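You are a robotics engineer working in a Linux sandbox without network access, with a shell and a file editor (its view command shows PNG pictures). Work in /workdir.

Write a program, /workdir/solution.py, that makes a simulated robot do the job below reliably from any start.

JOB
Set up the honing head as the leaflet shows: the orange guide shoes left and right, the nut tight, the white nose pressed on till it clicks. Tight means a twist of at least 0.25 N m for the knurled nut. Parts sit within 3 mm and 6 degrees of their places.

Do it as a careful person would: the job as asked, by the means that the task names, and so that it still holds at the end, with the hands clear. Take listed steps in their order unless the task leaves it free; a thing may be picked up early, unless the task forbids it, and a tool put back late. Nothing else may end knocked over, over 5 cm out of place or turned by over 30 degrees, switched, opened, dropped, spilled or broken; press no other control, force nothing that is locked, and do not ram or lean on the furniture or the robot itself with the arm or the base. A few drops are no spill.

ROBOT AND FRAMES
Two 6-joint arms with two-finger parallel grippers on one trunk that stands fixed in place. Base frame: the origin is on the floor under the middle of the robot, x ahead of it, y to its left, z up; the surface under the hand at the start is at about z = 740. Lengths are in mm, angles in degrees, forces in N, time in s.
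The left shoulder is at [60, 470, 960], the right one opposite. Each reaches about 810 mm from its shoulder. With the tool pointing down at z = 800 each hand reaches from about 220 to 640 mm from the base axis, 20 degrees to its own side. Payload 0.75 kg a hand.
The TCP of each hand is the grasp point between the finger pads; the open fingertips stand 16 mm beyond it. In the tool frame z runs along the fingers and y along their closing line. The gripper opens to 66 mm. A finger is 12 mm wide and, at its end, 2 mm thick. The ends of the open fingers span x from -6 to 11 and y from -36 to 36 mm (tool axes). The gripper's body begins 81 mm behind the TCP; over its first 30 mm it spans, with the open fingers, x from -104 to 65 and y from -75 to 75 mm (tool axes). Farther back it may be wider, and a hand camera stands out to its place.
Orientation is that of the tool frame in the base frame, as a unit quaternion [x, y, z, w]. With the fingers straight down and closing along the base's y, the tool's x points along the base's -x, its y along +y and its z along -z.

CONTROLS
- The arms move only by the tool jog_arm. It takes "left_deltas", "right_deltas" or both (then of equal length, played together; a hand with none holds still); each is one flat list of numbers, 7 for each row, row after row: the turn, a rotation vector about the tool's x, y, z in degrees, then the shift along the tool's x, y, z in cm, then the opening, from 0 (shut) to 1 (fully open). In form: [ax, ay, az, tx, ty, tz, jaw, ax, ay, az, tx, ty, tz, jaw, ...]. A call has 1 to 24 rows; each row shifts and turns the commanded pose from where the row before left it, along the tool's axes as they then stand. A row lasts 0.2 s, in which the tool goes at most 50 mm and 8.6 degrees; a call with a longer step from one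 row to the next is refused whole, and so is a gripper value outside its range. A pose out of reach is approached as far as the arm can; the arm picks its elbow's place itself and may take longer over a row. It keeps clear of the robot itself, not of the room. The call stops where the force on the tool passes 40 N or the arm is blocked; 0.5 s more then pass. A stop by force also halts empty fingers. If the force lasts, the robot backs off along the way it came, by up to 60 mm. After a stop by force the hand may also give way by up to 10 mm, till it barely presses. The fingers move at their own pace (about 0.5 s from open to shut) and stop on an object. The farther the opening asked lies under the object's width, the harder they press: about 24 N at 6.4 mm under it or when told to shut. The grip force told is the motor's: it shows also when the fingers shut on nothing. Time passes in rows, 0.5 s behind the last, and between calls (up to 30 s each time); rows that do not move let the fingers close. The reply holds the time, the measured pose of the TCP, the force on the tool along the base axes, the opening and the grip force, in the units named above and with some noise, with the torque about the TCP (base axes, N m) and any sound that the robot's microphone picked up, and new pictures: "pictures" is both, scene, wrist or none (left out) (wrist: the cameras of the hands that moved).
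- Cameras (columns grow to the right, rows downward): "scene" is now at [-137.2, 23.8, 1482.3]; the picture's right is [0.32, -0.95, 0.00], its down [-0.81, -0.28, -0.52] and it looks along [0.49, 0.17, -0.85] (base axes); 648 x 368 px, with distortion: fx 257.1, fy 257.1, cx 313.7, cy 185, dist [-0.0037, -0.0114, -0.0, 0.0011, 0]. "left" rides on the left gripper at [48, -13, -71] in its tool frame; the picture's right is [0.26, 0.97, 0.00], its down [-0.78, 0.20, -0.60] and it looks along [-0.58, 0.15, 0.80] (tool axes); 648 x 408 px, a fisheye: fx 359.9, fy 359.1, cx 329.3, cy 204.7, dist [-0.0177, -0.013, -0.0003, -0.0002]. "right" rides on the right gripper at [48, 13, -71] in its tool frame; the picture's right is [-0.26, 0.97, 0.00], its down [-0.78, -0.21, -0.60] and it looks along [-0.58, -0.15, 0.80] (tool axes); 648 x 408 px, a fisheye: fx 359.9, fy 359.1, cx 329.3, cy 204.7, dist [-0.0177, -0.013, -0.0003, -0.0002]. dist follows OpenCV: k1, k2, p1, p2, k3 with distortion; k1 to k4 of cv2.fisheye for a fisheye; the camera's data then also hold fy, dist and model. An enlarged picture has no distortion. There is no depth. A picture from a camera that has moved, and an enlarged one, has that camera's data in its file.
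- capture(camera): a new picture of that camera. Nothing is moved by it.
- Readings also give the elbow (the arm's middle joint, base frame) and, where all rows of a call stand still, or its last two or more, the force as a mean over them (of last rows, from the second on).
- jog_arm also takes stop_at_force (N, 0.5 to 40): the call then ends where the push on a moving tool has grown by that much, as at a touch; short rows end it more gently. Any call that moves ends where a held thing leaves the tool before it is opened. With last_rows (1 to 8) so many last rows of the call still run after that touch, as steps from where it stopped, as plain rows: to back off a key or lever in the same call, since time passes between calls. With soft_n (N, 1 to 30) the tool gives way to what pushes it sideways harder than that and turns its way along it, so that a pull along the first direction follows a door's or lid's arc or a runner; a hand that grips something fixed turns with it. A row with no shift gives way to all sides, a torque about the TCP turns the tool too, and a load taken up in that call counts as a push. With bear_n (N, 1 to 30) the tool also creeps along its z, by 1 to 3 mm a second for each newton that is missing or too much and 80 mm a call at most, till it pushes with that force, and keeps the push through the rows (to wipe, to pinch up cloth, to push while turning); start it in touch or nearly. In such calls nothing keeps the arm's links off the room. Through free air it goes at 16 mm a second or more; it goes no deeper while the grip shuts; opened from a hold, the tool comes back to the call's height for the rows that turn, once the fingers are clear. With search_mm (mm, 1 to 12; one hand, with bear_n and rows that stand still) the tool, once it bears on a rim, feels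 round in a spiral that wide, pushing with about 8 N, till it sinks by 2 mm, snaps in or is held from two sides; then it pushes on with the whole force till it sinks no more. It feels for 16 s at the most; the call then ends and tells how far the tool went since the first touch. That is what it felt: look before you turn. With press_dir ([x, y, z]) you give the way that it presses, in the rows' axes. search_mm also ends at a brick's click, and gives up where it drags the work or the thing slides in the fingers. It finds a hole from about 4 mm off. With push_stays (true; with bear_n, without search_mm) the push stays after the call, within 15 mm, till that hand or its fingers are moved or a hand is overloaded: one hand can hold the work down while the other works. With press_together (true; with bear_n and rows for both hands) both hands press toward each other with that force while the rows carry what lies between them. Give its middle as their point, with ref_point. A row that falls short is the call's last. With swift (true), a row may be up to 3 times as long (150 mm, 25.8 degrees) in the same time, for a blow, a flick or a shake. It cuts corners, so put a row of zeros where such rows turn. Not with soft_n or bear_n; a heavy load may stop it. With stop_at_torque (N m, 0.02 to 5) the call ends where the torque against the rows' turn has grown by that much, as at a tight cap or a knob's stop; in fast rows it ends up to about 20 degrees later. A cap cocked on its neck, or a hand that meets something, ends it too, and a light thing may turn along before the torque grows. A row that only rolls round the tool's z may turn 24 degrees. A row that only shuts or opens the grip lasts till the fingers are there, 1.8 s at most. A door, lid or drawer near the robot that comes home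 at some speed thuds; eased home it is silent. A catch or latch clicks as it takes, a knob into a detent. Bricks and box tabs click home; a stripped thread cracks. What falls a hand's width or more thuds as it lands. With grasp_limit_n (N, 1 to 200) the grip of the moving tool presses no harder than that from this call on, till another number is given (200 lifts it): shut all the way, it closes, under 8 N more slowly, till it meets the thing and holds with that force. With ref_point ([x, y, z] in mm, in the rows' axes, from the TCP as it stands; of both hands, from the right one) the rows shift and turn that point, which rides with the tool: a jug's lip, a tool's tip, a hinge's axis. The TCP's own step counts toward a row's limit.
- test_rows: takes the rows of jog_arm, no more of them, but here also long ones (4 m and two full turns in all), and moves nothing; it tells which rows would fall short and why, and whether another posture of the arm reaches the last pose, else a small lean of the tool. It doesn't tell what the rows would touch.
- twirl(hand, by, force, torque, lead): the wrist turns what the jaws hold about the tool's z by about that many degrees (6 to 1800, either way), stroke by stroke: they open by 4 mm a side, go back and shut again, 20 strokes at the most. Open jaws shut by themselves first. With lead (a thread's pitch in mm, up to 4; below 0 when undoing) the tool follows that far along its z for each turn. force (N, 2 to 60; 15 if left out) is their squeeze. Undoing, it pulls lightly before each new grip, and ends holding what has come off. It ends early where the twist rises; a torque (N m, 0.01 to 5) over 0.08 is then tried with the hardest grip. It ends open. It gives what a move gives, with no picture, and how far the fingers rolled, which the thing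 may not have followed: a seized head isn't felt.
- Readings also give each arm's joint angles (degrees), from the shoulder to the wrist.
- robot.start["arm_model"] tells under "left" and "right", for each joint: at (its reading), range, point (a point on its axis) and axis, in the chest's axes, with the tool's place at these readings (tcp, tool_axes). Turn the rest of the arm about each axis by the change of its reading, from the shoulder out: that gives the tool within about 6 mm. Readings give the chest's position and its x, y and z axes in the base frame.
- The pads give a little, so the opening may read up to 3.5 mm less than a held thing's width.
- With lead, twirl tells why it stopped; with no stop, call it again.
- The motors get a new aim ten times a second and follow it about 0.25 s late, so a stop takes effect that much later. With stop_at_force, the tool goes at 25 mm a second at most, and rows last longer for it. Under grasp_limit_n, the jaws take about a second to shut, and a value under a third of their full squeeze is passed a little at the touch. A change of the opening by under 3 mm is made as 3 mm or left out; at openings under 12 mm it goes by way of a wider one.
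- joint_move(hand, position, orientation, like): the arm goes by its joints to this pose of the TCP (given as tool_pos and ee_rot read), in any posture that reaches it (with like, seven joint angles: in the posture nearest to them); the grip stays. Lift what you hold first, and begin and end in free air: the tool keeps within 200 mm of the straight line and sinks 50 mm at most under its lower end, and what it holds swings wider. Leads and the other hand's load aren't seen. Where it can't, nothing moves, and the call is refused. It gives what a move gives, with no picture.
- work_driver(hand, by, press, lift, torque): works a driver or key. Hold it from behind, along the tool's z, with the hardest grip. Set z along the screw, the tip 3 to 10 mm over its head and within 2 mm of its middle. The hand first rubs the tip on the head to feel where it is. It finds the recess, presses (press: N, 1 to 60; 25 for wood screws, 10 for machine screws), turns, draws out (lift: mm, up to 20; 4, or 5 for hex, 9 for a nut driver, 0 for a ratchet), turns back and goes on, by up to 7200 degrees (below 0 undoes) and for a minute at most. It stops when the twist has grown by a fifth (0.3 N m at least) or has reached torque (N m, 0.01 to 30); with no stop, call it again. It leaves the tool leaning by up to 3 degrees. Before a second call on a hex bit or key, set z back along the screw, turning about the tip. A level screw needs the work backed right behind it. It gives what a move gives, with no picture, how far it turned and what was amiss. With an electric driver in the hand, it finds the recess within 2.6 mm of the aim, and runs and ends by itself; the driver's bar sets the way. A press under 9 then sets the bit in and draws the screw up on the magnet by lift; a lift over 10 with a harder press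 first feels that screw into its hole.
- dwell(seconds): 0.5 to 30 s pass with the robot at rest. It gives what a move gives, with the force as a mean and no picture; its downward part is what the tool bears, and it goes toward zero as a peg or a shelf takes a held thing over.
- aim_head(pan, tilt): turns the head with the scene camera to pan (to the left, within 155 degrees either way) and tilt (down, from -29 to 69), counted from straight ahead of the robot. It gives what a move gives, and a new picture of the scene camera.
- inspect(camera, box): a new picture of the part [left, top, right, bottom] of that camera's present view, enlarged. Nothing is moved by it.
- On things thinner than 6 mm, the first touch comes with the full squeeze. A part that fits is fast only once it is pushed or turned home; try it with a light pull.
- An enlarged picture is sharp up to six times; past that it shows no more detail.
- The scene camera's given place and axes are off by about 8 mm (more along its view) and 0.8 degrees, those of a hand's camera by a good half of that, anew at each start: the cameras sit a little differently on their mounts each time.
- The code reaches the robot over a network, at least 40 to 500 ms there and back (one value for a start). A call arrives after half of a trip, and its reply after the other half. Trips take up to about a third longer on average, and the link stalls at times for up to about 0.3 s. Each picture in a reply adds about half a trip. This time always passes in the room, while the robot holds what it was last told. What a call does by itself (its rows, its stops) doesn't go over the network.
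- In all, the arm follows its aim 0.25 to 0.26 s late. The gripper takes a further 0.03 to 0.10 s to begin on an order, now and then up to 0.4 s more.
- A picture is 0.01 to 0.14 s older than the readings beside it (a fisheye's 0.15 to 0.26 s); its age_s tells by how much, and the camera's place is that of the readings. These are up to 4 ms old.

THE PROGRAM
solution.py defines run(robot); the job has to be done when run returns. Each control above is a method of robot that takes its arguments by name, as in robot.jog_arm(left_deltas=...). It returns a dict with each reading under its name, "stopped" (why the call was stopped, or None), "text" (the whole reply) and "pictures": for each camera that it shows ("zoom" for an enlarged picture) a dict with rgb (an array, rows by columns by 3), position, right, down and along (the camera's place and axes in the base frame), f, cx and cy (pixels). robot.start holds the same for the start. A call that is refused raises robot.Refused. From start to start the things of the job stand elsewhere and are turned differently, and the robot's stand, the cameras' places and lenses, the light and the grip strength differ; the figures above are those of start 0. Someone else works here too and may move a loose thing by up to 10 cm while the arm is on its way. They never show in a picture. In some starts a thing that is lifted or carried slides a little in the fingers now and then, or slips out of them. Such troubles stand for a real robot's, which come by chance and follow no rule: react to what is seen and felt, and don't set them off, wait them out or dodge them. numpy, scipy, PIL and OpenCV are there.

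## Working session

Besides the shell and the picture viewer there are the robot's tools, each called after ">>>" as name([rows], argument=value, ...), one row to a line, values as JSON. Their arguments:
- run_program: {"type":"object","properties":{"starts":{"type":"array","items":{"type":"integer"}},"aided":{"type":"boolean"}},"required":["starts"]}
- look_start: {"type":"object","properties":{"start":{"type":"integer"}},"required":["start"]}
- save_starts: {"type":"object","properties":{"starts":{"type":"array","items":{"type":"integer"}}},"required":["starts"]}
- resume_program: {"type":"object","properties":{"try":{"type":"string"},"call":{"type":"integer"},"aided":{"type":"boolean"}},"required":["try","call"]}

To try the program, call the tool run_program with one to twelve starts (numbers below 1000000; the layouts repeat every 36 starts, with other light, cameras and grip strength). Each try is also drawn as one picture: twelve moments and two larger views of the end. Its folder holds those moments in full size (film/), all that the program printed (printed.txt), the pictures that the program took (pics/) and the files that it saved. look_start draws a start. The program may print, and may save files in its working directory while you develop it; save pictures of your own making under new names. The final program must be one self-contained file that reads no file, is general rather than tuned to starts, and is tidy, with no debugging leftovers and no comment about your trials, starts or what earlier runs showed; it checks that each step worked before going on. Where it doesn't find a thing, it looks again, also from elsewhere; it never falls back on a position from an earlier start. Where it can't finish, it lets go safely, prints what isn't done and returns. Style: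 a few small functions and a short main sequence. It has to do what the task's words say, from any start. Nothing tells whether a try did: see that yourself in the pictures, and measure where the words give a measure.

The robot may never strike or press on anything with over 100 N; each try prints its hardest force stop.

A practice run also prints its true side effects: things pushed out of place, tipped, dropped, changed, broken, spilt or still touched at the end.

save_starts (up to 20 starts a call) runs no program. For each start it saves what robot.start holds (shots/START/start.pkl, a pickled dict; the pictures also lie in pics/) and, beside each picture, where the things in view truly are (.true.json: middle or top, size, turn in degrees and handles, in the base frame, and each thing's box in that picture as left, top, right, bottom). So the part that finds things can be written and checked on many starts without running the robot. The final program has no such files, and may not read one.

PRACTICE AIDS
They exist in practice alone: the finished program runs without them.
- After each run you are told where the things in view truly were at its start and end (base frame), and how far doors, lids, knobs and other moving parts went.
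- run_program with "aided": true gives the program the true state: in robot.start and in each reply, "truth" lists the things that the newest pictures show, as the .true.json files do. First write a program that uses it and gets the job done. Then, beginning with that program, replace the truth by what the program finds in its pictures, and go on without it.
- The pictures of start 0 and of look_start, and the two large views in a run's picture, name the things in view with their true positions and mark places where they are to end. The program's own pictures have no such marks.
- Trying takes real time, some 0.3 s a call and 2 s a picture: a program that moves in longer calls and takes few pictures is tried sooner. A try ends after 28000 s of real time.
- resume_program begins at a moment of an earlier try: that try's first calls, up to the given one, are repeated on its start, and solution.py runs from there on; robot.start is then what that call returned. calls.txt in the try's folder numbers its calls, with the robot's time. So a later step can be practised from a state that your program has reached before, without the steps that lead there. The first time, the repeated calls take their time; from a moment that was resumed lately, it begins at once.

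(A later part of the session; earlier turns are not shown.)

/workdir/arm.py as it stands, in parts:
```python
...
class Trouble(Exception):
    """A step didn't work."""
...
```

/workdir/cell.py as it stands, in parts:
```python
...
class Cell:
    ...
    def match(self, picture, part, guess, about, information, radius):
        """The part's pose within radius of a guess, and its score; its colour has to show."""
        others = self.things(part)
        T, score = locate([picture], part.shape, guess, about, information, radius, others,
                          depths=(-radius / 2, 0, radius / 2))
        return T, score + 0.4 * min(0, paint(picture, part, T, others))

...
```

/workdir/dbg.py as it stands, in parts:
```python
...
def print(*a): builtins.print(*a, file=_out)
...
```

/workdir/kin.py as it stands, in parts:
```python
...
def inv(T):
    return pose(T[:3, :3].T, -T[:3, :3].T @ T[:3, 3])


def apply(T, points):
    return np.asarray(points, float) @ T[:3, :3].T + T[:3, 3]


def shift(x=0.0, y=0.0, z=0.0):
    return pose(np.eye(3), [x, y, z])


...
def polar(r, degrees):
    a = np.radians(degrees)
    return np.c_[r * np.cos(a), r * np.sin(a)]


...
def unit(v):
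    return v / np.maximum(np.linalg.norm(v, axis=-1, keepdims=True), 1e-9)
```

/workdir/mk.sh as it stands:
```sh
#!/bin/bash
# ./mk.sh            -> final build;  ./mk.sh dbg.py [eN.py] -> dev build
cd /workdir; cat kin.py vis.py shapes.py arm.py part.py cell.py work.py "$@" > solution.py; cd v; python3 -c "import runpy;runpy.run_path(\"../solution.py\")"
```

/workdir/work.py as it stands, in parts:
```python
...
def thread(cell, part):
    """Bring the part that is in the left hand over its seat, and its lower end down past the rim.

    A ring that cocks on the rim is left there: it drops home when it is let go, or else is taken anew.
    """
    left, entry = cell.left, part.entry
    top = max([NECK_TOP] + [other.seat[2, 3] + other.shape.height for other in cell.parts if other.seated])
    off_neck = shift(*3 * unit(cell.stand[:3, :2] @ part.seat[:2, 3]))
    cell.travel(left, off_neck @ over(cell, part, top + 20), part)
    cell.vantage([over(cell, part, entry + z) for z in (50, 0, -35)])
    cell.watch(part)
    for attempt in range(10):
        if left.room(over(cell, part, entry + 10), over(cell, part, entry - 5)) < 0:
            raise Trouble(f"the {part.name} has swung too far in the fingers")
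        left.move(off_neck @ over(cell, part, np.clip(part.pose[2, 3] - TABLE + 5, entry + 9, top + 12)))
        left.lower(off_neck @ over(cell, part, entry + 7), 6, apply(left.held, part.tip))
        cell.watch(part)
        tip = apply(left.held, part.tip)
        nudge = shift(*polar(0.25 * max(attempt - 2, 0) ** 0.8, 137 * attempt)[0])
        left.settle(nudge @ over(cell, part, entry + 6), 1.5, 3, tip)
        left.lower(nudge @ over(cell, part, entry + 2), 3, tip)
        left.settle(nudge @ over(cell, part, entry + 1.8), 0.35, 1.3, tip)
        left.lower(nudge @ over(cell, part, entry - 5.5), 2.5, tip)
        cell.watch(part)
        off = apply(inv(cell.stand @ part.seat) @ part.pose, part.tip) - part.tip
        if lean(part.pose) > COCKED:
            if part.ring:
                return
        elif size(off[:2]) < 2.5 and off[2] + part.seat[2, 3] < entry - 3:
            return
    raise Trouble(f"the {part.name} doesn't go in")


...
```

```bash
cd /workdir && awk '/^MOUNT nose/{p=1} p' runs/030_start14/log.txt | sed -n '/>thread/,/<thread/p' | cut -c1-170 | head -170
```

```text
>thread #1371 nose
    l #1372 at [340.5 -49.9 822.9] cmd [-1.2  1.2 36. ] s [ 1. -1. -1. -1.  1.  1.] F [2.3, -2.0, -5.0] -5.0 w 24.7 
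    l #1373 at [551.9  69.2 936.9] cmd [205.5 122.   96.3] s [-1.  1. -1. -1.  1.  1.] F [-11.4, 9.0, -1.8] -1.8 w 24.7 
    l #1374 at [549.7  66.1 925.9] cmd [-6.9 -3.9  1.1] s [ 1. -1.  1. -1. -1.  1.] F [13.0, -10.2, 0.4] 0.19 w 24.7 
    r #1375 at [454.3 -96.4 954.2] cmd [170.5 342.4  19.3] s [ 1.  1. -1.  1.  1. -1.] F [-7.0, -4.8, -0.9] -1.13 w 66.0 
    r #1376 at [463.8 -83.7 939.8] cmd [  8.1  12.9 -14.2] s [ 1.  1. -1.  1. -1. -1.] F [-6.6, -5.5, -0.8] -1.52 w 66.0 
  L341 HEAD s=0.75 r=9 d=[-0.35 -2.23  1.06] w=[ 0.55 -0.2   0.  ] 1.1s
  L342 NOSE s=0.77 r=5 d=[ 0.07  0.01 -0.17] w=[ 0.12  0.13 -0.  ] 0.2s
  L343 HEAD s=0.73 r=5 d=[0.26 0.21 0.05] w=[-0.05  0.08 -0.02] 1.3s
  L344 NOSE s=0.68 r=5 d=[-0.45  1.4   0.27] w=[-0.25 -1.26  0.01] 0.1s
<watch #1378 [-1.4   0.91 19.41] [-1.07 -0.31] 3s
    l #1379 at [552.2  68.6 916.7] cmd [  3.5  -2.1 -20.6] s [ 1.  1. -1. -1.  1.  1.] F [-11.6, 10.5, -2.1] -1.92 w 24.7 
    l #1380 at [551.7  66.9 915. ] cmd [-0.3 -2.1 -2.9] s [ 1.   1.1 -1.1 -1.3  1.   1. ] F [-6.3, 5.1, -0.4] -0.39 w 24.7 
    l #1381 at [551.8  66.4 914.4] cmd [ 3.   3.3 -1.2] s [-0.7  1.  -0.9  1.1  0.7 -0.8] F [-6.2, 4.6, 1.0] 0.28 w 24.7 
    l #1382 at [550.6  67.6 909.8] cmd [-2.8  0.9  2.3] s [-0.2  0.  -0.2 -0.3  1.2 -0.4] F [8.0, -7.3, 1.2] 1.52 w 24.7 
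  lower l True calls 3 #1382 miss [ 0.73 -0.64  3.59] [-0.5 -0.3 -0.4] push 1.52
  L345 HEAD s=0.72 r=5 d=[-0.07  0.09 -0.33] w=[ 0.1  -0.05  0.  ] 1.1s
  L346 NOSE s=0.79 r=5 d=[ 0.86 -0.52 -0.68] w=[0.45 1.1  0.  ] 0.1s
  L347 HEAD s=0.72 r=5 d=[ 0.29  0.21 -0.03] w=[-0.07  0.06 -0.03] 1.3s
  L348 NOSE s=0.78 r=5 d=[-1.26 -0.2   0.54] w=[-0.04 -0.76 -0.01] 0.1s
<watch #1384 [-0.69  0.01  3.69] [1.02 0.55] 3s
  settle l True calls 0 #1384 miss [0.56 0.07 2.34] [-0.7 -0.9 -0.6] q [39. 43. 54.  3. 55. -1.]
    l #1385 at [551.2  68.  907.1] cmd [ 1.2  2.5 -4.5] s [-0.9  0.1  0.7  0.7  1.  -0.8] F [7.3, -6.0, 1.7] 1.44 w 24.7 
  lower l True calls 1 #1385 miss [ 0.01 -0.77  1.51] [-0.5 -0.8 -0.4] push 1.44
    l #1386 at [551.6  67.9 906.7] cmd [-3.1 -4.8 -3.5] s [ 1.   0.5  0.6 -1.2  0.3  0.7] F [5.3, -3.1, 1.2] 1.29 w 24.7 
    l #1387 at [551.   66.8 909.1] cmd [ 1.3 -2.   1.2] s [ 1.   1.  -0.9 -1.  -0.3  0.8] F [-11.2, 9.0, -1.7] -1.69 w 24.7 
    l #1388 at [551.   66.5 909.1] cmd [ 0.1 -0.2 -0.2] s [ 0.9  1.  -1.  -1.   0.   0.8] F [-5.5, 5.9, -0.2] -0.06 w 24.7 
    l #1389 at [551.4  66.7 908. ] cmd [ 3.7  4.3 -0.6] s [-1.   1.  -0.8  0.6 -0.1 -0.9] F [-9.1, 6.2, -0.4] -0.05 w 24.7 
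    l #1390 at [551.1  67.2 908. ] cmd [-2.6 -2.7  2.8] s [ 0.4  0.7 -1.  -0.7  0.9  0.7] F [-8.8, 8.7, -1.8] -1.46 w 24.7 
  settle l True calls 5 #1390 miss [ 0.05 -0.04  0.42] [-0.7 -0.7 -0.4] q [39. 43. 54.  3. 55. -1.]
    l #1391 at [551.8  66.6 905.5] cmd [ 1.6  0.3 -4.4] s [-0.1  1.  -0.9  0.2 -0.8  0.1] F [-10.3, 8.3, -0.7] -0.77 w 24.7 
    l #1392 at [552.3  66.1 905.5] cmd [-2.5  2.   2.5] s [-0.1 -0.1  1.2  0.3 -1.   0. ] F [8.3, -7.2, 3.9] 3.23 w 24.7 
    l #1393 at [551.4  66.7 904.7] cmd [-1.8 -0.9  1.1] s [ 0.5 -0.8  0.9  0.1  0.4  0.8] F [8.5, -5.5, 1.2] 2.04 w 24.7 
    l #1394 at [551.6  66.5 904.7] cmd [-0.2 -0.2 -3.9] s [ 0.6 -0.5  1.1  0.2 -1.1  0.7] F [10.3, -6.9, 3.7] 4.34 w 24.7 
    l #1395 at [551.6  66.4 904.7] cmd [-0.2  0.4 -1.5] s [ 0.5 -0.4  1.1  0.4 -1.2  0.6] F [9.2, -6.8, 4.9] 4.69 w 24.7 
    l #1396 at [551.5  66.5 904.7] cmd [-0.2  0.5 -1.1] s [ 0.4 -0.8  1.   0.7  0.5  0.4] F [9.4, -6.5, 5.2] 5.2 w 24.7 
    l #1397 at [551.5  66.4 904.7] cmd [-0.3 -0.1 -3.1] s [ 0.4 -0.6  1.1  0.7 -1.   0.4] F [5.5, -3.6, 5.2] 5.64 w 24.7 
  lower l False calls 7 #1397 miss [-0.32  0.81 -3.57] [-0.1 -0.1 -0.5] push 5.64
  L349 HEAD s=0.68 r=5 d=[ 0.08 -0.31 -0.09] w=[0.22 0.03 0.  ] 1.1s
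  L350 NOSE s=0.78 r=5 d=[ 0.74 -0.34 -0.41] w=[ 0.29  0.62 -0.  ] 0.1s
  L351 HEAD s=0.71 r=5 d=[0.26 0.13 0.17] w=[0.03 0.12 0.01] 1.2s
  L352 NOSE s=0.75 r=5 d=[-1.06 -0.06  0.7 ] w=[ 0.1  -0.42 -0.  ] 0.1s
<watch #1399 [ 0.53 -1.2  -1.57] [0.25 0.3 ] 3s
    l #1400 at [550.3  69.9 903.7] cmd [ 4.7  4.  19.3] s [-1.  -1.  -0.5 -1.   1.  -1. ] F [2.0, -2.2, -3.7] -2.43 w 24.7 
  lower l True calls 0 #1400 miss [ 0.84 -2.7   9.76] [-0.9 -0.7  0.1] push -2.43
  L353 HEAD s=0.69 r=5 d=[0.1  0.13 0.07] w=[0.03 0.02 0.  ] 1.1s
  L354 NOSE s=0.80 r=5 d=[ 0.69 -0.37 -0.54] w=[0.   0.28 0.  ] 0.1s
  L355 HEAD s=0.70 r=5 d=[0.14 0.13 0.06] w=[-0.03  0.02  0.05] 1.2s
  L356 NOSE s=0.74 r=5 d=[-0.91 -0.17  1.3 ] w=[ 0.18 -0.49 -0.01] 0.1s
<watch #1402 [-0.78  2.15 -2.03] [1.13 0.29] 3s
    l #1403 at [551.   69.2 912. ] cmd [-2.5 -7.   4.2] s [ 1.1 -0.8 -1.2 -1.1  0.7  0.9] F [-3.5, 3.8, -3.6] -4.01 w 24.7 
    l #1404 at [551.   66.9 912.8] cmd [-0.4 -1.3 -4.3] s [ 1.  -0.5 -0.4 -0.9 -1.   0.7] F [-2.8, 3.4, -1.6] -2.09 w 24.7 
  settle l True calls 2 #1404 miss [ 0.05  0.17 -0.65] [-0.5 -0.2 -0.2] q [39. 42. 55.  3. 54. -1.]
    l #1405 at [551.4  67.1 909.9] cmd [-0.8  2.4 -2.2] s [ 0.4 -1.   0.9  1.4 -0.8 -0.3] F [9.9, -7.8, 0.4] 0.79 w 24.7 
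    l #1406 at [551.8  66.5 910.3] cmd [ 0.1  0.5 -1.9] s [ 0.2 -1.   1.2  1.2 -1.1 -0.6] F [8.0, -5.9, 1.7] 0.44 w 24.7 
    l #1407 at [551.1  67.  907.4] cmd [-0.7  0.2 -1.3] s [ 0.2 -1.   1.   1.1 -0.9 -0.5] F [9.3, -8.2, 0.4] 0.91 w 24.7 
  lower l True calls 3 #1407 miss [0.01 0.13 0.75] [-0.4  0.1 -0.2] push 0.91
  settle l True calls 0 #1407 miss [0.01 0.13 0.55] [-0.4  0.1 -0.2] q [39. 42. 56.  2. 53. -1.]
    l #1408 at [551.1  66.7 905.1] cmd [-0.4 -0.2 -3.6] s [ 0.3 -0.9  1.   1.1 -0.9 -0.5] F [8.5, -6.6, 1.6] 0.76 w 24.7 
    l #1409 at [551.6  66.3 904.9] cmd [-0.5 -0.2 -3. ] s [ 0.5 -0.8  1.2  0.9 -1.3 -0.4] F [9.1, -7.3, 3.1] 2.48 w 24.7 
    l #1410 at [551.6  66.3 904.8] cmd [-0.6  0.  -0.9] s [ 0.5 -0.8  1.1  1.2 -1.  -0.2] F [9.4, -6.8, 4.0] 3.63 w 24.7 
    l #1411 at [551.5  66.4 904.8] cmd [-0.9 -0.1 -0.6] s [ 0.8 -0.9  1.   0.9  0.7 -0.3] F [10.2, -7.4, 3.7] 3.61 w 24.7 
    l #1412 at [551.6  66.3 904.8] cmd [-0.4 -0.1 -2.8] s [ 0.9 -0.9  1.   0.8  0.4 -0.3] F [8.8, -6.3, 5.1] 5.02 w 24.7 
    l #1413 at [551.6  66.3 904.8] cmd [-0.3  0.2 -2. ] s [ 0.9 -0.8  1.1  0.9 -1.  -0.3] F [8.5, -4.6, 5.2] 6.16 w 24.7 
  lower l False calls 6 #1413 miss [-0.49  0.83 -4.08] [ 0.2  1.  -0.1] push 6.16
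  L357 HEAD s=0.68 r=5 d=[ 0.01 -0.19  0.18] w=[ 0.12  0.08 -0.  ] 1.0s
  L358 NOSE s=0.79 r=5 d=[ 0.63 -0.39 -0.77] w=[ 0.03  0.27 -0.  ] 0.1s
  L359 HEAD s=0.72 r=5 d=[0.12 0.19 0.03] w=[-0.01  0.04  0.06] 1.1s
  L360 NOSE s=0.78 r=5 d=[-1.   -0.07  0.65] w=[ 0.33 -0.1   0.01] 0.1s
<watch #1415 [ 0.64 -1.42 -1.32] [-0.47 -0.73] 3s
    l #1416 at [549.7  68.4 910.5] cmd [ 6.2  4.3 18.4] s [-1. -1. -1.  1.  1. -1.] F [-7.5, 5.1, -3.2] -2.68 w 24.7 
  lower l True calls 0 #1416 miss [ 1.41 -1.26  2.94] [-0.5 -0.2 -0.3] push -2.68
  L361 HEAD s=0.72 r=5 d=[-0.03 -0.04 -0.13] w=[ 0.   -0.08 -0.  ] 0.9s
  L362 NOSE s=0.79 r=5 d=[ 0.65 -0.35 -0.54] w=[-0.09  0.05  0.  ] 0.1s
  L363 HEAD s=0.73 r=5 d=[0.03 0.13 0.03] w=[-0.05 -0.03  0.06] 1.0s
  L364 NOSE s=0.75 r=5 d=[-1.33 -1.22  1.51] w=[ 0.43 -0.89 -0.01] 0.1s
<watch #1418 [-0.98  0.76  4.95] [ 0.4  -0.35] 2s
  settle l True calls 0 #1418 miss [ 1.01 -0.69  1.06] [-0.5  0.1 -0. ] q [39. 42. 56.  2. 53. -1.]
    l #1419 at [549.7  67.9 905.2] cmd [-2.   0.3 -8.8] s [-0.4 -1.  -0.1 -1.3  0.6 -0.3] F [8.0, -7.5, 1.0] 1.09 w 24.7 
  lower l True calls 1 #1419 miss [ 1.26 -0.65  3.1 ] [0.1 0.3 0. ] push 1.09
    l #1420 at [549.7  67.7 905.7] cmd [ 1.2 -2.1 -1.5] s [-0.1 -0.3 -1.2 -1.3  1.1  0.1] F [-8.0, 5.5, -0.9] -1.33 w 24.7 
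    l #1421 at [549.9  67.6 905.9] cmd [-0.5 -1.6 -0.3] s [ 0.5 -0.1 -1.2 -1.4  1.2  0.8] F [-9.5, 7.8, -2.0] -2.09 w 24.7 
    l #1422 at [550.7  67.2 908.7] cmd [-0.3 -1.3  0.1] s [ 0.9  0.1 -1.  -1.1  0.8  1.1] F [-9.8, 10.2, -1.3] -1.66 w 24.7 
  settle l True calls 3 #1422 miss [ 0.26  0.05 -0.63] [ 0.1  0.6 -0. ] q [39. 42. 57.  3. 52. -1.]
    l #1423 at [551.1  66.7 907.3] cmd [-1.9  1.6 -2.1] s [ 0.9 -0.5  1.  -0.7 -0.9  0.9] F [4.7, -4.3, 1.7] 2.17 w 24.7 
    l #1424 at [551.   67.1 904.4] cmd [ 0.3  1.  -2.2] s [ 0.5 -0.5  0.9  1.   1.   0.4] F [9.4, -6.9, 2.9] 3.14 w 24.7 
    l #1425 at [551.4  66.8 904.5] cmd [-0.  -0.1 -5. ] s [ 0.6 -0.1  1.1  1.1 -0.9  0.3] F [7.4, -5.0, 5.5] 6.0 w 24.7 
  lower l False calls 3 #1425 miss [-0.49  0.43 -3.69] [0.5 1.2 0.1] push 6.0
  L365 HEAD s=0.68 r=5 d=[-0.03 -0.04 -0.11] w=[0.03 0.06 0.  ] 1.0s
  L366 NOSE s=0.79 r=5 d=[ 0.48 -0.25 -0.64] w=[ 0.09  0.53 -0.  ] 0.1s
  L367 HEAD s=0.71 r=5 d=[ 0.18  0.06 -0.03] w=[-0.01  0.04 -0.05] 1.1s
  L368 NOSE s=0.78 r=5 d=[-1.17 -0.31  0.77] w=[ 0.38 -0.27  0.01] 0.1s
<watch #1427 [ 0.58 -1.21 -1.54] [-0.67 -0.52] 3s
    l #1428 at [551.1  70.2 911.4] cmd [ 5.5  3.2 16.8] s [-1.  -0.1 -1.   1.   1.  -1. ] F [-9.1, 5.3, -2.8] -2.37 w 24.7 
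  lower l True calls 0 #1428 miss [ 0.02 -3.    2.01] [-0.3 -0.3 -0.2] push -2.37
  L369 HEAD s=0.72 r=5 d=[ 0.08 -0.01  0.13] w=[-0.11  0.04  0.  ] 1.0s
  L370 NOSE s=0.79 r=5 d=[ 0.68 -0.36 -0.55] w=[-0.08  0.07  0.  ] 0.1s
  L371 HEAD s=0.73 r=5 d=[0.02 0.07 0.08] w=[ 0.01 -0.    0.05] 1.1s
  L372 NOSE s=0.73 r=5 d=[-0.95 -0.76  1.29] w=[ 0.2  -0.67 -0.01] 0.1s
<watch #1430 [0.3  2.21 5.54] [ 0.26 -0.23] 3s
    l #1431 at [552.1  67.7 913.5] cmd [-3.6 -6.  -4.7] s [ 1.1  0.4 -0.7 -1.   0.6  0.9] F [-3.8, 4.0, 0.2] 0.14 w 24.7 
  settle l True calls 1 #1431 miss [-1.11 -0.22 -1.12] [ 0.1  0.7 -0.2] q [39. 42. 56.  3. 52. -1.]
    l #1432 at [551.4  67.1 911.1] cmd [-2.6  1.2  0. ] s [ 1.  -0.4  1.  -1.1 -0.8  0.8] F [5.7, -4.2, 1.5] 1.83 w 24.7 
    l #1433 at [550.9  67.6 908.7] cmd [ 0.3  1.1 -2.3] s [ 0.7 -0.4  1.  -0.2 -1.   0.3] F [5.1, -3.8, 2.0] 2.0 w 24.7 
  lower l True calls 2 #1433 miss [ 0.07 -0.13 -0.33] [ 0.1  0.7 -0.2] push 2.0
  settle l True calls 0 #1433 miss [ 0.07 -0.13 -0.53] [ 0.1  0.7 -0.2] q [39. 42. 57.  3. 52. -1.]
    l #1434 at [551.5  66.8 908. ] cmd [ 1.2  1.6 -4. ] s [-0.2 -0.3  1.2  1.1 -1.4 -0.6] F [3.0, -3.4, 2.0] 2.16 w 24.7 
    l #1435 at [550.5  67.6 904.9] cmd [-0.7 -0.1 -0.5] s [ 0.  -0.4  0.9  0.8 -0.7 -0.5] F [4.7, -4.4, 1.5] 1.83 w 24.7 
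    l #1436 at [551.5  67.  904.4] cmd [-0.4 -0.5 -5.5] s [ 0.3 -0.   1.1  0.8 -0.9 -0.4] F [7.1, -5.8, 5.9] 6.3 w 24.7 
  lower l False calls 3 #1436 miss [-0.44  0.43 -3.55] [ 0.6  1.  -0.2] push 6.3
  L373 HEAD s=0.68 r=5 d=[ 0.01  0.36 -0.1 ] w=[ 0.12  0.02 -0.  ] 1.0s
  L374 NOSE s=0.80 r=5 d=[ 0.38 -0.22 -0.61] w=[-0.05  0.27 -0.  ] 0.1s
  L375 HEAD s=0.72 r=5 d=[ 0.12  0.03 -0.05] w=[-0.02  0.03 -0.04] 1.2s
  L376 NOSE s=0.79 r=5 d=[-1.13 -0.36  0.73] w=[ 0.51 -0.13  0.01] 0.1s
<watch #1438 [ 0.62 -1.04 -1.7 ] [-0.78 -0.54] 3s
    l #1439 at [549.2  68.9 906.7] cmd [4.5 2.6 7.4] s [-1.  1. -1.  1.  1. -1.] F [-12.1, 8.6, -0.9] -1.42 w 24.7 
  lower l True calls 0 #1439 miss [ 1.88 -1.75  6.84] [-0.7 -0.7 -0.4] push -1.42
  L377 HEAD s=0.69 r=5 d=[-0.08 -0.09 -0.03] w=[-0.14 -0.09 -0.  ] 1.0s
  L378 NOSE s=0.78 r=5 d=[ 0.63 -0.31 -0.5 ] w=[-0.1   0.09  0.  ] 0.1s
  L379 HEAD s=0.72 r=5 d=[-0.01  0.06  0.06] w=[-0.02 -0.03  0.07] 1.1s
  L380 NOSE s=0.76 r=5 d=[-1.17 -1.09  1.16] w=[ 0.43 -0.82 -0.02] 0.1s
<watch #1441 [-1.31  1.41  0.65] [ 0.96 -0.  ] 3s
    l #1442 at [551.3  68.3 912.2] cmd [ 0.7 -1.6  5.3] s [-0.5  1.  -1.   0.3  1.2 -0.5] F [-12.0, 8.9, -1.4] -1.65 w 24.7 
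  settle l True calls 1 #1442 miss [-0.88 -1.06  0.32] [-0.7 -0.4 -0.3] q [39. 42. 55.  3. 54. -1.]
    l #1443 at [551.3  66.6 909.8] cmd [-2.6 -4.6 -2.7] s [ 1.   1.  -0.9 -0.7 -0.7  0.8] F [-9.7, 9.2, -1.2] -0.89 w 24.7 
    l #1444 at [550.5  67.  909.9] cmd [-0.9  0.6  4.6] s [ 1.   0.5 -0.9 -0.9  0.9  0.9] F [-6.8, 5.4, -2.4] -1.77 w 24.7 
    l #1445 at [550.7  66.8 909.5] cmd [-1.5  1.7 -0.3] s [ 0.8 -0.2  1.1 -0.6 -1.2  0.7] F [9.1, -6.1, 1.7] 1.08 w 24.7 
    l #1446 at [550.2  67.1 907.4] cmd [ 0.6  1.1 -0.9] s [ 0.3 -0.2  0.9  0.2 -0.7  0.2] F [8.6, -7.4, 1.2] 1.05 w 24.7 
  lower l True calls 4 #1446 miss [0.27 0.15 1.12] [-0.8 -0.4 -0.4] push 1.05
  settle l True calls 0 #1446 miss [0.27 0.15 0.92] [-0.8 -0.4 -0.4] q [39. 43. 55.  2. 54. -1.]
    l #1447 at [550.2  66.9 905.4] cmd [-1.1 -1.3 -4.4] s [ 1.  -0.   1.  -0.7 -1.1  0.8] F [7.2, -5.5, 0.9] 1.28 w 24.7 
    l #1448 at [551.4  66.3 904.8] cmd [-0.1  0.  -4. ] s [ 0.9  0.2  1.1  1.1 -0.7  0.7] F [7.0, -4.5, 4.2] 3.68 w 24.7 
    l #1449 at [550.6  66.8 904.4] cmd [-0.7  0.2  0.2] s [1.  0.3 0.8 1.  1.2 0.8] F [11.2, -7.3, 3.6] 3.59 w 24.7 
    l #1450 at [550.7  66.7 904.7] cmd [ 1.9 -1.6 -4.7] s [ 1.   1.1 -0.5  1.   0.1  0.8] F [-2.9, 3.7, 1.7] 2.17 w 24.7 
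    l #1451 at [550.8  66.5 904.7] cmd [ 0.3 -0.3 -0.9] s [ 1.   1.1 -0.5  1.  -0.4  0.5] F [-8.4, 8.2, 1.6] 1.07 w 24.7 
    l #1452 at [551.4  66.3 904.7] cmd [ 0.4 -0.3 -1.2] s [ 1.   1.1 -0.6  1.  -0.   0.8] F [-1.7, 2.2, 3.6] 3.64 w 24.7 
    l #1453 at [551.3  66.6 904.4] cmd [-2.4  2.   3.9] s [1.  0.1 0.9 1.  1.2 0.7] F [9.5, -6.9, 5.1] 5.01 w 24.7 
    l #1454 at [551.1  66.8 904.4] cmd [ 0.   0.5 -2.7] s [0.9 0.4 0.9 1.1 1.1 0.5] F [9.3, -7.0, 6.2] 5.79 w 24.7 
  lower l False calls 8 #1454 miss [-0.63  0.39 -3.35] [-0.1  0.5 -0.4] push 5.79
  L381 HEAD s=0.69 r=5 d=[ 0.13 -0.06  0.17] w=[ 0.18  0.03 -0.  ] 1.0s
  L382 NOSE s=0.80 r=5 d=[ 0.41 -0.2  -0.48] w=[0.04 0.4  0.  ] 0.1s
  L383 HEAD s=0.72 r=5 d=[ 0.13 -0.04 -0.01] w=[-0.    0.04 -0.06] 1.1s
  L384 NOSE s=0.77 r=5 d=[-1.3  -0.49  0.9 ] w=[ 0.57 -0.44  0.  ] 0.1s
<watch #1456 [ 0.12 -0.8  -1.79] [ 0.13 -0.31] 3s
    l #1457 at [551.   69.3 913.8] cmd [ 7.4  3.2 30.1] s [-1. -1. -1.  1.  1. -1.] F [5.1, -4.7, -3.1] -3.64 w 24.7 
  lower l True calls 0 #1457 miss [ 0.13 -2.17 -0.37] [-0.3 -0.  -0.1] push -3.64
  L385 HEAD s=0.70 r=5 d=[-0.03 -0.16 -0.18] w=[-0.38  0.03  0.  ] 1.0s
  L386 NOSE s=0.79 r=5 d=[ 0.68 -0.33 -0.51] w=[-0.16  0.14  0.  ] 0.1s
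  L387 HEAD s=0.71 r=5 d=[-0.03  0.01  0.06] w=[-0.03 -0.04  0.06] 1.1s
  L388 NOSE s=0.72 r=5 d=[-1.59 -1.2   1.84] w=[ 0.39 -0.86 -0.01] 0.1s
<watch #1459 [0.26 1.47 8.41] [ 0.32 -0.5 ] 3s
    l #1460 at [551.6  67.5 911.5] cmd [-5.4 -4.  -8.4] s [ 1.  -1.   0.8  1.1  0.7 -0.7] F [12.0, -8.7, -0.1] 0.16 w 24.7 
  settle l True calls 1 #1460 miss [ 0.09 -0.79  0.48] [ 0.1  0.9 -0.4] q [39. 41. 58.  2. 51. -1.]
    l #1461 at [551.8  66.8 908.5] cmd [ 2.   2.  -7.6] s [-0.1 -0.5  0.9  1.4  0.9 -1.3] F [7.6, -7.4, 0.9] 0.77 w 24.7 
  lower l True calls 1 #1461 miss [-0.15 -0.1  -0.48] [ 0.5  1.2 -0.2] push 0.77
  settle l True calls 0 #1461 miss [-0.15 -0.1  -0.68] [ 0.5  1.2 -0.2] q [39. 41. 58.  3. 50. -1.]
    l #1462 at [552.2  66.7 907.2] cmd [ 0.3  0.2 -5.1] s [-0.2 -0.1  1.   1.3 -0.7 -1.2] F [6.6, -5.2, 1.3] 1.4 w 24.7 
    l #1463 at [552.6  65.7 906.4] cmd [ 0.3  1.1 -2.1] s [-0.6 -0.1  1.1  1.1  1.2 -1. ] F [9.0, -7.5, 4.1] 4.07 w 24.7 
    l #1464 at [552.2  66.5 906.4] cmd [-2.9 -1.9  1.7] s [ 0.6 -0.8  1.  -0.3  1.3  0.4] F [9.4, -8.7, 2.4] 2.1 w 24.7 
    l #1465 at [552.1  66.4 906.4] cmd [ 1.5  1.8 -3.9] s [-0.3 -0.8  0.9  1.2  1.3 -0.7] F [8.4, -7.9, 3.7] 4.21 w 24.7 
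    l #1466 at [552.4  66.1 906.4] cmd [-0.2  0.1 -3.5] s [-0.3 -0.5  1.1  1.1  1.  -0.8] F [7.4, -6.1, 4.3] 5.04 w 24.7 
    l #1467 at [552.4  66.  906.4] cmd [-0.7 -0.3 -1.5] s [ 0.1 -0.4  1.  -0.2  1.2 -0.6] F [7.8, -5.9, 5.0] 5.92 w 24.7 
  lower l False calls 6 #1467 miss [-0.75  0.78 -5.88] [ 1.5  2.4 -0.1] push 5.92
  L389 HEAD s=0.71 r=5 d=[0.07 0.27 0.18] w=[ 0.21 -0.    0.  ] 1.2s
  L390 NOSE s=0.81 r=5 d=[ 0.72 -0.42 -0.91] w=[-0.02  0.35 -0.01] 0.2s
  L391 HEAD s=0.73 r=5 d=[ 0.09 -0.03 -0.04] w=[ 0.    0.03 -0.04] 1.3s
  L392 NOSE s=0.80 r=5 d=[-1.22 -0.26  0.72] w=[ 0.57 -0.01  0.02] 0.1s
<watch #1469 [ 1.41 -2.31  0.53] [-2.11 -1.13] 3s
    l #1470 at [549.7  68.6 902. ] cmd [3.6 2.1 2.1] s [-1.  1. -1.  1.  1. -1.] F [-10.4, 6.4, -0.2] -0.51 w 24.7 
  lower l True calls 0 #1470 miss [ 1.49 -1.46 11.41] [-0.8 -1.  -0.2] push -0.51
```

```bash
cd /workdir && cat > v/s1.py <<'E'
import glob,re,collections,numpy as np
np.set_printoptions(precision=2,suppress=True,linewidth=200)
R=collections.defaultdict(list); F=collections.defaultdict(list); N=collections.defaultdict(list); H=collections.defaultdict(list)
num=lambda s:[float(x) for x in re.findall(r'-?\d+\.?\d*(?:e-?\d+)?',s)]
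for f in sorted(glob.glob('runs/02[4-9]_*/log.txt')+glob.glob('runs/03*_*/log.txt')):
    name=None
    for l in open(f):
        if l.startswith('MOUNT'): k=l.split()[1]
        if l.startswith('>thread'): name=' '.join(l.split()[2:]); W=[]
        if l.startswith('<watch') and name: W.append(num(l[l.index('['):l.rindex(']')]))
        if l.startswith('<thread') and name:
            R[name].append(W[-1]); N[name].append(len(W)//2); F[name]+=W[2:-1:2]; name=None
        m=re.match(r'<height_over_seat #\d+ ([a-z ]+) (-?\d[\d.e-]*) (\[.*\])',l)
        if m: H[m[1]].append(num(m[3]))
for k in R:
    a=np.array(R[k]); print(k,len(a),'final',np.median(a,0),'sd',a.std(0),'attempts',np.bincount(N[k])[1:]); 
    if F[k]: print('    failed',np.median(F[k],0),np.std(F[k],0),len(F[k]))
    if H[k]: print('    seated',np.median(H[k],0),np.std(H[k],0))
print(np.array(R['nose']))
E
python3 v/s1.py
```

```text
black ring 17 final [-0.04  0.   -6.05  0.07  0.48] sd [0.34 0.27 0.74 3.12 2.67] attempts [16  1]
    failed [-0.26  0.1  -7.34  7.52  4.79] [0. 0. 0. 0. 0.] 1
    seated [-0.28  0.09 -0.99] [0.25 0.3  0.04]
guide shoe 26 final [-0.01  0.07 -5.43  0.34  0.2 ] sd [0.32 0.37 1.27 0.63 0.73] attempts [26]
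    seated [-0.17  0.2   0.05] [0.19 0.62 0.23]
stone 49 final [ 0.16  0.08 -5.89  0.27  1.15] sd [0.39 0.32 1.06 0.71 1.38] attempts [48  1]
    failed [ 0.46 -0.67 -2.9  -0.24  0.31] [0. 0. 0. 0. 0.] 1
    seated [-0.38 -0.12 -0.14] [0.42 0.51 0.45]
spring 11 final [ 0.18 -0.09 -5.63 -0.7  -0.59] sd [0.48 0.43 1.59 0.89 0.48] attempts [11]
feed cone 10 final [-0.04  0.42 -5.16 -0.3  -0.17] sd [0.5  0.75 1.55 0.54 0.5 ] attempts [9 1]
    failed [ 3.93 -3.01  0.48 -1.51  0.22] [0. 0. 0. 0. 0.] 1
    seated [-0.16 -0.19  0.49] [0.26 0.27 0.03]
red ring 9 final [-0.09  0.12 -5.79 -0.18  0.21] sd [0.31 0.32 1.04 3.31 1.51] attempts [7 0 1 0 0 0 0 0 1]
    failed [ 1.48 -0.16  0.26  1.85  0.32] [1.63 1.12 2.08 4.87 1.86] 10
    seated [-0.2  -0.07 -0.11] [0.33 0.33 6.84]
nut 7 final [-0.04  0.12 -5.68  0.43  0.23] sd [0.29 0.45 1.4  2.91 3.3 ] attempts [5 1 1]
    failed [ 1.04 -0.31  0.17  0.02  1.19] [1.08 0.37 0.38 0.68 1.36] 3
    seated [0.21 0.02 2.71] [0.45 0.32 1.95]
nose 8 final [-0.26  0.25 -6.53  0.06  0.39] sd [0.41 0.41 0.98 0.83 0.54] attempts [4 2 0 0 0 0 2]
    failed [ 1.01 -1.05 -1.61 -0.65 -0.33] [0.84 0.52 0.82 0.69 0.44] 14
    seated [-0.27  0.05  0.88] [0.28 0.28 0.6 ]
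[[ 0.17  0.   -6.35 -0.19  0.37]
 [ 0.22 -0.39 -4.76  0.84  0.4 ]
 [-0.43  0.13 -7.02  0.43 -0.7 ]
 [-0.18  0.11 -6.7  -0.08  0.04]
 [-0.33  0.37 -5.78  1.57  0.63]
 [-0.76  0.91 -7.6   0.19  0.46]
 [-0.99  0.86 -5.16 -0.7   0.64]
 [ 0.07  0.4  -7.47 -1.31 -0.83]]
```

```bash
cd /workdir && python3 - <<'E'
s=open('work.py').read()
s=s.replace('''    left, entry = cell.left, part.entry
    top =''','''    left, entry, nudge = cell.left, part.entry, shift()
    top =''')
s=s.replace('''        nudge = shift(*polar(0.25 * max(attempt - 2, 0) ** 0.8, 137 * attempt)[0])
''','')
s=s.replace('''        off = apply(inv(cell.stand @ part.seat) @ part.pose, part.tip) - part.tip
''','''        off = apply(part.pose, part.tip) - apply(cell.stand @ part.seat, part.tip)
''')
s=s.replace('''            return
    raise Trouble(f"the {part.name} doesn't go in")''','''            return
        nudge = shift(*polar(0.15 * attempt, 137 * attempt)[0] - 0.6 * unit(off[:2]))
    raise Trouble(f"the {part.name} doesn't go in")''')
open('work.py','w').write(s)
E
sed -n '/^def thread/,/^def let_down/p' work.py; ./mk.sh dbg.py
```

```text
def thread(cell, part):
    """Bring the part that is in the left hand over its seat, and its lower end down past the rim.

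    A ring that cocks on the rim is left there: it drops home when it is let go, or else is taken anew.
    """
    left, entry, nudge = cell.left, part.entry, shift()
    top = max([NECK_TOP] + [other.seat[2, 3] + other.shape.height for other in cell.parts if other.seated])
    off_neck = shift(*3 * unit(cell.stand[:3, :2] @ part.seat[:2, 3]))
    cell.travel(left, off_neck @ over(cell, part, top + 20), part)
    cell.vantage([over(cell, part, entry + z) for z in (50, 0, -35)])
    cell.watch(part)
    for attempt in range(10):
        if left.room(over(cell, part, entry + 10), over(cell, part, entry - 5)) < 0:
            raise Trouble(f"the {part.name} has swung too far in the fingers")
        left.move(off_neck @ over(cell, part, np.clip(part.pose[2, 3] - TABLE + 5, entry + 9, top + 12)))
        left.lower(off_neck @ over(cell, part, entry + 7), 6, apply(left.held, part.tip))
        cell.watch(part)
        tip = apply(left.held, part.tip)
        left.settle(nudge @ over(cell, part, entry + 6), 1.5, 3, tip)
        left.lower(nudge @ over(cell, part, entry + 2), 3, tip)
        left.settle(nudge @ over(cell, part, entry + 1.8), 0.35, 1.3, tip)
        left.lower(nudge @ over(cell, part, entry - 5.5), 2.5, tip)
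        cell.watch(part)
        off = apply(part.pose, part.tip) - apply(cell.stand @ part.seat, part.tip)
        if lean(part.pose) > COCKED:
            if part.ring:
                return
        elif size(off[:2]) < 2.5 and off[2] + part.seat[2, 3] < entry - 3:
            return
        nudge = shift(*polar(0.15 * attempt, 137 * attempt)[0] - 0.6 * unit(off[:2]))
    raise Trouble(f"the {part.name} doesn't go in")


def let_down(cell, part):
```

>>> run_program(starts=[18,19,36,37,40,41,43,47])

```text
start 18: the program ran to its end; ended at 2362 s after 1316 calls; force stops 0; side effects: none; picture: runs/031_start18/film.png
truly, at the start (base frame, mm): lower keeper ring middle [420.0, 71.0, 745.0], turned -57.0 degrees; honing stone middle [580.0, -88.0, 774.0], turned 180.0 degrees; honing stone middle [580.0, -133.0, 774.0], turned 180.0 degrees; honing stone middle [580.0, -178.0, 774.0], turned 180.0 degrees; honing stone middle [580.0, -223.0, 774.0], turned 180.0 degrees; guide shoe middle [580.0, -268.0, 774.0], turned 180.0 degrees; guide shoe middle [580.0, -313.0, 774.0], turned 180.0 degrees; return spring middle [620.0, 262.0, 767.0], turned -90.0 degrees; feed cone middle [620.0, 218.0, 775.0], turned -90.0 degrees; upper keeper ring middle [522.0, 212.0, 745.0], turned -117.0 degrees; knurled nut middle [415.0, -76.0, 746.0], turned -70.0 degrees; pilot nose middle [369.0, -152.0, 753.0], turned -116.0 degrees; leaflet middle [752.0, -267.0, 873.0], turned -81.0 degrees
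truly, at the end (base frame, mm): lower keeper ring middle [550.0, 50.0, 785.0], turned -81.0 degrees; honing stone middle [529.0, 62.0, 820.0], turned 150.0 degrees; honing stone middle [570.0, 38.0, 820.0], turned -27.0 degrees; honing stone middle [530.0, 38.0, 820.0], turned -149.0 degrees; guide shoe middle [550.0, 26.0, 820.0], turned -90.0 degrees; guide shoe middle [550.0, 74.0, 820.0], turned 90.0 degrees; return spring middle [549.0, 50.0, 813.0], turned -96.0 degrees; feed cone middle [550.0, 50.0, 867.0], turned -82.0 degrees; upper keeper ring middle [551.0, 50.0, 856.0], turned -80.0 degrees; knurled nut middle [550.0, 50.0, 867.0], turned -70.0 degrees; pilot nose middle [550.0, 50.0, 897.0], turned -141.0 degrees
The honing head is set up.
 calls 1316

start 19: the program ran to its end; ended at 2240 s after 1291 calls; force stops 0; side effects: none; picture: runs/031_start19/film.png
truly, at the start (base frame, mm): lower keeper ring middle [532.0, 164.0, 745.0], turned -70.0 degrees; honing stone middle [580.0, -88.0, 774.0], turned -180.0 degrees; honing stone middle [580.0, -132.0, 774.0], turned -180.0 degrees; honing stone middle [580.0, -177.0, 774.0], turned -180.0 degrees; honing stone middle [580.0, -223.0, 774.0], turned -180.0 degrees; guide shoe middle [580.0, -268.0, 774.0], turned -180.0 degrees; guide shoe middle [580.0, -312.0, 774.0], turned -180.0 degrees; return spring middle [620.0, 262.0, 767.0], turned -90.0 degrees; feed cone middle [620.0, 218.0, 775.0], turned -90.0 degrees; upper keeper ring middle [535.0, 337.0, 745.0], turned -121.0 degrees; knurled nut middle [369.0, 25.0, 746.0], turned -104.0 degrees; pilot nose middle [335.0, -60.0, 753.0], turned -62.0 degrees
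truly, at the end (base frame, mm): lower keeper ring middle [550.0, 50.0, 785.0], turned -39.0 degrees; honing stone middle [529.0, 38.0, 820.0], turned -150.0 degrees; honing stone middle [529.0, 62.0, 820.0], turned 150.0 degrees; honing stone middle [571.0, 38.0, 820.0], turned -30.0 degrees; guide shoe middle [550.0, 74.0, 820.0], turned 90.0 degrees; guide shoe middle [550.0, 26.0, 820.0], turned -90.0 degrees; return spring middle [549.0, 50.0, 813.0], turned -97.0 degrees; feed cone middle [550.0, 50.0, 867.0], turned -82.0 degrees; upper keeper ring middle [551.0, 50.0, 856.0], turned -116.0 degrees; knurled nut middle [550.0, 50.0, 867.0], turned -137.0 degrees; pilot nose middle [550.0, 50.0, 897.0], turned -7.0 degrees
At the stone: stopped in row 6 (right hand): the held thing left the tool; the commanded pose is now the measured one.
The honing head is set up.
 calls 1291

start 36: the program ran to its end; ended at 2101 s after 1448 calls; force stops 0; side effects: none; picture: runs/031_start36/film.png
truly, at the start (base frame, mm): lower keeper ring middle [451.0, 143.0, 745.0], turned -109.0 degrees; honing stone middle [580.0, -88.0, 774.0], turned 180.0 degrees; honing stone middle [580.0, -133.0, 774.0], turned 180.0 degrees; honing stone middle [580.0, -178.0, 774.0], turned 180.0 degrees; honing stone middle [580.0, -223.0, 774.0], turned 180.0 degrees; guide shoe middle [580.0, -268.0, 774.0], turned 180.0 degrees; guide shoe middle [580.0, -313.0, 774.0], turned 180.0 degrees; return spring middle [620.0, 262.0, 767.0], turned -90.0 degrees; feed cone middle [620.0, 218.0, 775.0], turned -90.0 degrees; upper keeper ring middle [488.0, 294.0, 745.0], turned -80.0 degrees; knurled nut middle [513.0, -113.0, 746.0], turned -67.0 degrees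; pilot nose middle [461.0, -196.0, 753.0], turned -75.0 degrees
truly, at the end (base frame, mm): lower keeper ring middle [550.0, 50.0, 785.0], turned -147.0 degrees; honing stone middle [571.0, 38.0, 820.0], turned -30.0 degrees; honing stone middle [529.0, 38.0, 820.0], turned -150.0 degrees; honing stone middle [530.0, 61.0, 820.0], turned 150.0 degrees; guide shoe middle [550.0, 74.0, 820.0], turned 89.0 degrees; guide shoe middle [550.0, 26.0, 820.0], turned -90.0 degrees; return spring middle [549.0, 50.0, 813.0], turned -107.0 degrees; feed cone middle [550.0, 50.0, 867.0], turned -85.0 degrees; upper keeper ring middle [551.0, 50.0, 856.0], turned -52.0 degrees; knurled nut middle [550.0, 50.0, 867.0], turned -107.0 degrees; pilot nose middle [550.0, 50.0, 897.0], turned -156.0 degrees
At the stone: the left hand can't reach [575.  72. 958.].
At the stone: stopped in row 3 (right hand): the held thing left the tool; the commanded pose is now the measured one.
The honing head is set up.
 calls 1448

start 37: the program ran to its end; ended at 2569 s after 1365 calls; force stops 0; side effects: none; picture: runs/031_start37/film.png
truly, at the start (base frame, mm): lower keeper ring middle [558.0, 193.0, 745.0], turned -90.0 degrees; honing stone middle [580.0, -88.0, 774.0], turned -180.0 degrees; honing stone middle [580.0, -132.0, 774.0], turned -180.0 degrees; honing stone middle [580.0, -177.0, 774.0], turned -180.0 degrees; honing stone middle [580.0, -223.0, 774.0], turned -180.0 degrees; guide shoe middle [580.0, -268.0, 774.0], turned -180.0 degrees; guide shoe middle [580.0, -312.0, 774.0], turned -180.0 degrees; return spring middle [620.0, 262.0, 767.0], turned -90.0 degrees; feed cone middle [620.0, 218.0, 775.0], turned -90.0 degrees;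 upper keeper ring middle [545.0, 289.0, 745.0], turned -79.0 degrees; knurled nut middle [503.0, -121.0, 746.0], turned -69.0 degrees; pilot nose middle [369.0, -89.0, 753.0], turned -73.0 degrees
truly, at the end (base frame, mm): lower keeper ring middle [550.0, 50.0, 785.0], turned -130.0 degrees; honing stone middle [529.0, 62.0, 820.0], turned 150.0 degrees; honing stone middle [571.0, 38.0, 820.0], turned -30.0 degrees; honing stone middle [529.0, 38.0, 820.0], turned -150.0 degrees; guide shoe middle [550.0, 26.0, 820.0], turned -90.0 degrees; guide shoe middle [550.0, 74.0, 820.0], turned 90.0 degrees; return spring middle [549.0, 50.0, 813.0], turned -79.0 degrees; feed cone middle [550.0, 50.0, 867.0], turned -82.0 degrees; upper keeper ring middle [550.0, 50.0, 856.0], turned -50.0 degrees; knurled nut middle [550.0, 50.0, 867.0], turned -94.0 degrees; pilot nose middle [550.0, 50.0, 897.0], turned -53.0 degrees
At the guide shoe: stopped in row 7 (left hand): the held thing left the tool; the commanded pose is now the measured one.
At the stone: stopped in row 6 (left hand): the held thing left the tool; the commanded pose is now the measured one.
The honing head is set up.
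 calls 1365

start 40: the program ran to its end; ended at 2037 s after 1415 calls; force stops 0; side effects: none; picture: runs/031_start40/film.png
truly, at the start (base frame, mm): lower keeper ring middle [429.0, 188.0, 745.0], turned -71.0 degrees; honing stone middle [580.0, -88.0, 774.0], turned -180.0 degrees; honing stone middle [580.0, -132.0, 774.0], turned -180.0 degrees; honing stone middle [580.0, -177.0, 774.0], turned -180.0 degrees; honing stone middle [580.0, -223.0, 774.0], turned -180.0 degrees; guide shoe middle [580.0, -268.0, 774.0], turned -180.0 degrees; guide shoe middle [580.0, -312.0, 774.0], turned -180.0 degrees; return spring middle [620.0, 262.0, 767.0], turned -90.0 degrees; feed cone middle [620.0, 218.0, 775.0], turned -90.0 degrees; upper keeper ring middle [412.0, 305.0, 745.0], turned -89.0 degrees; knurled nut middle [455.0, -132.0, 746.0], turned -94.0 degrees; pilot nose middle [377.0, -153.0, 753.0], turned -126.0 degrees
truly, at the end (base frame, mm): lower keeper ring middle [550.0, 50.0, 785.0], turned -20.0 degrees; honing stone middle [529.0, 62.0, 820.0], turned 149.0 degrees; honing stone middle [529.0, 38.0, 820.0], turned -150.0 degrees; honing stone middle [570.0, 38.0, 820.0], turned -30.0 degrees; guide shoe middle [550.0, 27.0, 820.0], turned -91.0 degrees; guide shoe middle [550.0, 74.0, 820.0], turned 89.0 degrees; return spring middle [550.0, 50.0, 813.0], turned -99.0 degrees; feed cone middle [550.0, 50.0, 867.0], turned -83.0 degrees; upper keeper ring middle [550.0, 50.0, 856.0], turned -44.0 degrees; knurled nut middle [550.0, 50.0, 867.0], turned 156.0 degrees; pilot nose middle [550.0, 50.0, 897.0], turned -135.0 degrees
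At the guide shoe: stopped in row 4 (right hand): the held thing left the tool; the commanded pose is now the measured one.
The honing head is set up.
 calls 1415

start 41: the program ran to its end; ended at 2300 s after 1301 calls; force stops 0; side effects: none; picture: runs/031_start41/film.png
truly, at the start (base frame, mm): lower keeper ring middle [363.0, 111.0, 745.0], turned -87.0 degrees; honing stone middle [580.0, -88.0, 774.0], turned -180.0 degrees; honing stone middle [580.0, -132.0, 774.0], turned -180.0 degrees; honing stone middle [580.0, -177.0, 774.0], turned -180.0 degrees; honing stone middle [580.0, -223.0, 774.0], turned -180.0 degrees; guide shoe middle [580.0, -268.0, 774.0], turned -180.0 degrees; guide shoe middle [580.0, -312.0, 774.0], turned -180.0 degrees; return spring middle [620.0, 262.0, 767.0], turned -90.0 degrees; feed cone middle [620.0, 218.0, 775.0], turned -90.0 degrees; upper keeper ring middle [523.0, 334.0, 745.0], turned -93.0 degrees; knurled nut middle [394.0, 22.0, 746.0], turned -96.0 degrees; pilot nose middle [530.0, -252.0, 753.0], turned -60.0 degrees; leaflet middle [746.0, -118.0, 873.0], turned -78.0 degrees
truly, at the end (base frame, mm): lower keeper ring middle [550.0, 50.0, 785.0], turned -118.0 degrees; honing stone middle [571.0, 38.0, 820.0], turned -30.0 degrees; honing stone middle [529.0, 62.0, 820.0], turned 150.0 degrees; honing stone middle [530.0, 38.0, 820.0], turned -147.0 degrees; guide shoe middle [550.0, 74.0, 820.0], turned 91.0 degrees; guide shoe middle [550.0, 26.0, 820.0], turned -90.0 degrees; return spring middle [550.0, 50.0, 813.0], turned -93.0 degrees; feed cone middle [550.0, 50.0, 867.0], turned -82.0 degrees; upper keeper ring middle [551.0, 50.0, 856.0], turned -60.0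 degrees; knurled nut middle [550.0, 50.0, 867.0], turned -148.0 degrees; pilot nose middle [550.0, 50.0, 897.0], turned -50.0 degrees
The honing head is set up.
 calls 1301

start 43: the program ran to its end; ended at 2102 s after 1360 calls; force stops 0; side effects: none; picture: runs/031_start43/film.png
truly, at the start (base frame, mm): lower keeper ring middle [413.0, 207.0, 745.0], turned -86.0 degrees; honing stone middle [580.0, -88.0, 774.0], turned -180.0 degrees; honing stone middle [580.0, -132.0, 774.0], turned -180.0 degrees; honing stone middle [580.0, -177.0, 774.0], turned -180.0 degrees; honing stone middle [580.0, -223.0, 774.0], turned -180.0 degrees; guide shoe middle [580.0, -268.0, 774.0], turned -180.0 degrees; guide shoe middle [580.0, -312.0, 774.0], turned -180.0 degrees; return spring middle [620.0, 262.0, 767.0], turned -90.0 degrees; feed cone middle [620.0, 218.0, 775.0], turned -90.0 degrees; upper keeper ring middle [539.0, 161.0, 745.0], turned -74.0 degrees; knurled nut middle [379.0, -19.0, 746.0], turned -93.0 degrees; pilot nose middle [445.0, -150.0, 753.0], turned -92.0 degrees
truly, at the end (base frame, mm): lower keeper ring middle [550.0, 50.0, 785.0], turned -41.0 degrees; honing stone middle [530.0, 38.0, 820.0], turned -149.0 degrees; honing stone middle [570.0, 38.0, 820.0], turned -32.0 degrees; honing stone middle [530.0, 62.0, 820.0], turned 149.0 degrees; guide shoe middle [550.0, 73.0, 820.0], turned 90.0 degrees; guide shoe middle [550.0, 26.0, 820.0], turned -90.0 degrees; return spring middle [549.0, 50.0, 813.0], turned -85.0 degrees; feed cone middle [550.0, 50.0, 867.0], turned -82.0 degrees; upper keeper ring middle [550.0, 50.0, 856.0], turned -48.0 degrees; knurled nut middle [550.0, 50.0, 867.0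], turned -133.0 degrees; pilot nose middle [550.0, 50.0, 897.0], turned -96.0 degrees
At the black ring: stopped in row 7 (left hand): the held thing left the tool; the commanded pose is now the measured one.
At the stone: stopped in row 1 (right hand): the held thing left the tool; the commanded pose is now the measured one.
At the nut: the nut isn't where it was.
The honing head is set up.
 calls 1360

start 47: the program ran to its end; ended at 2331 s after 1343 calls; force stops 0; side effects: none; picture: runs/031_start47/film.png
truly, at the start (base frame, mm): lower keeper ring middle [485.0, 198.0, 745.0], turned -91.0 degrees; honing stone middle [580.0, -88.0, 774.0], turned 180.0 degrees; honing stone middle [580.0, -133.0, 774.0], turned 180.0 degrees; honing stone middle [580.0, -178.0, 774.0], turned 180.0 degrees; honing stone middle [580.0, -223.0, 774.0], turned 180.0 degrees; guide shoe middle [580.0, -268.0, 774.0], turned 180.0 degrees; guide shoe middle [580.0, -313.0, 774.0], turned 180.0 degrees; return spring middle [620.0, 262.0, 767.0], turned -90.0 degrees; feed cone middle [620.0, 218.0, 775.0], turned -90.0 degrees; upper keeper ring middle [459.0, 284.0, 745.0], turned -60.0 degrees; knurled nut middle [441.0, 21.0, 746.0], turned -54.0 degrees; pilot nose middle [434.0, -117.0, 753.0], turned -100.0 degrees
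truly, at the end (base frame, mm): lower keeper ring middle [550.0, 50.0, 785.0], turned -57.0 degrees; honing stone middle [570.0, 38.0, 820.0], turned -29.0 degrees; honing stone middle [530.0, 62.0, 820.0], turned 150.0 degrees; honing stone middle [530.0, 38.0, 820.0], turned -150.0 degrees; guide shoe middle [550.0, 73.0, 820.0], turned 90.0 degrees; guide shoe middle [550.0, 26.0, 820.0], turned -91.0 degrees; return spring middle [550.0, 50.0, 813.0], turned -95.0 degrees; feed cone middle [550.0, 50.0, 867.0], turned -82.0 degrees; upper keeper ring middle [550.0, 50.0, 856.0], turned -19.0 degrees; knurled nut middle [550.0, 50.0, 867.0], turned -125.0 degrees; pilot nose middle [550.0, 50.0, 897.0], turned -110.0 degrees
At the nut: the nut isn't where it was.
The honing head is set up.
 calls 1343
```

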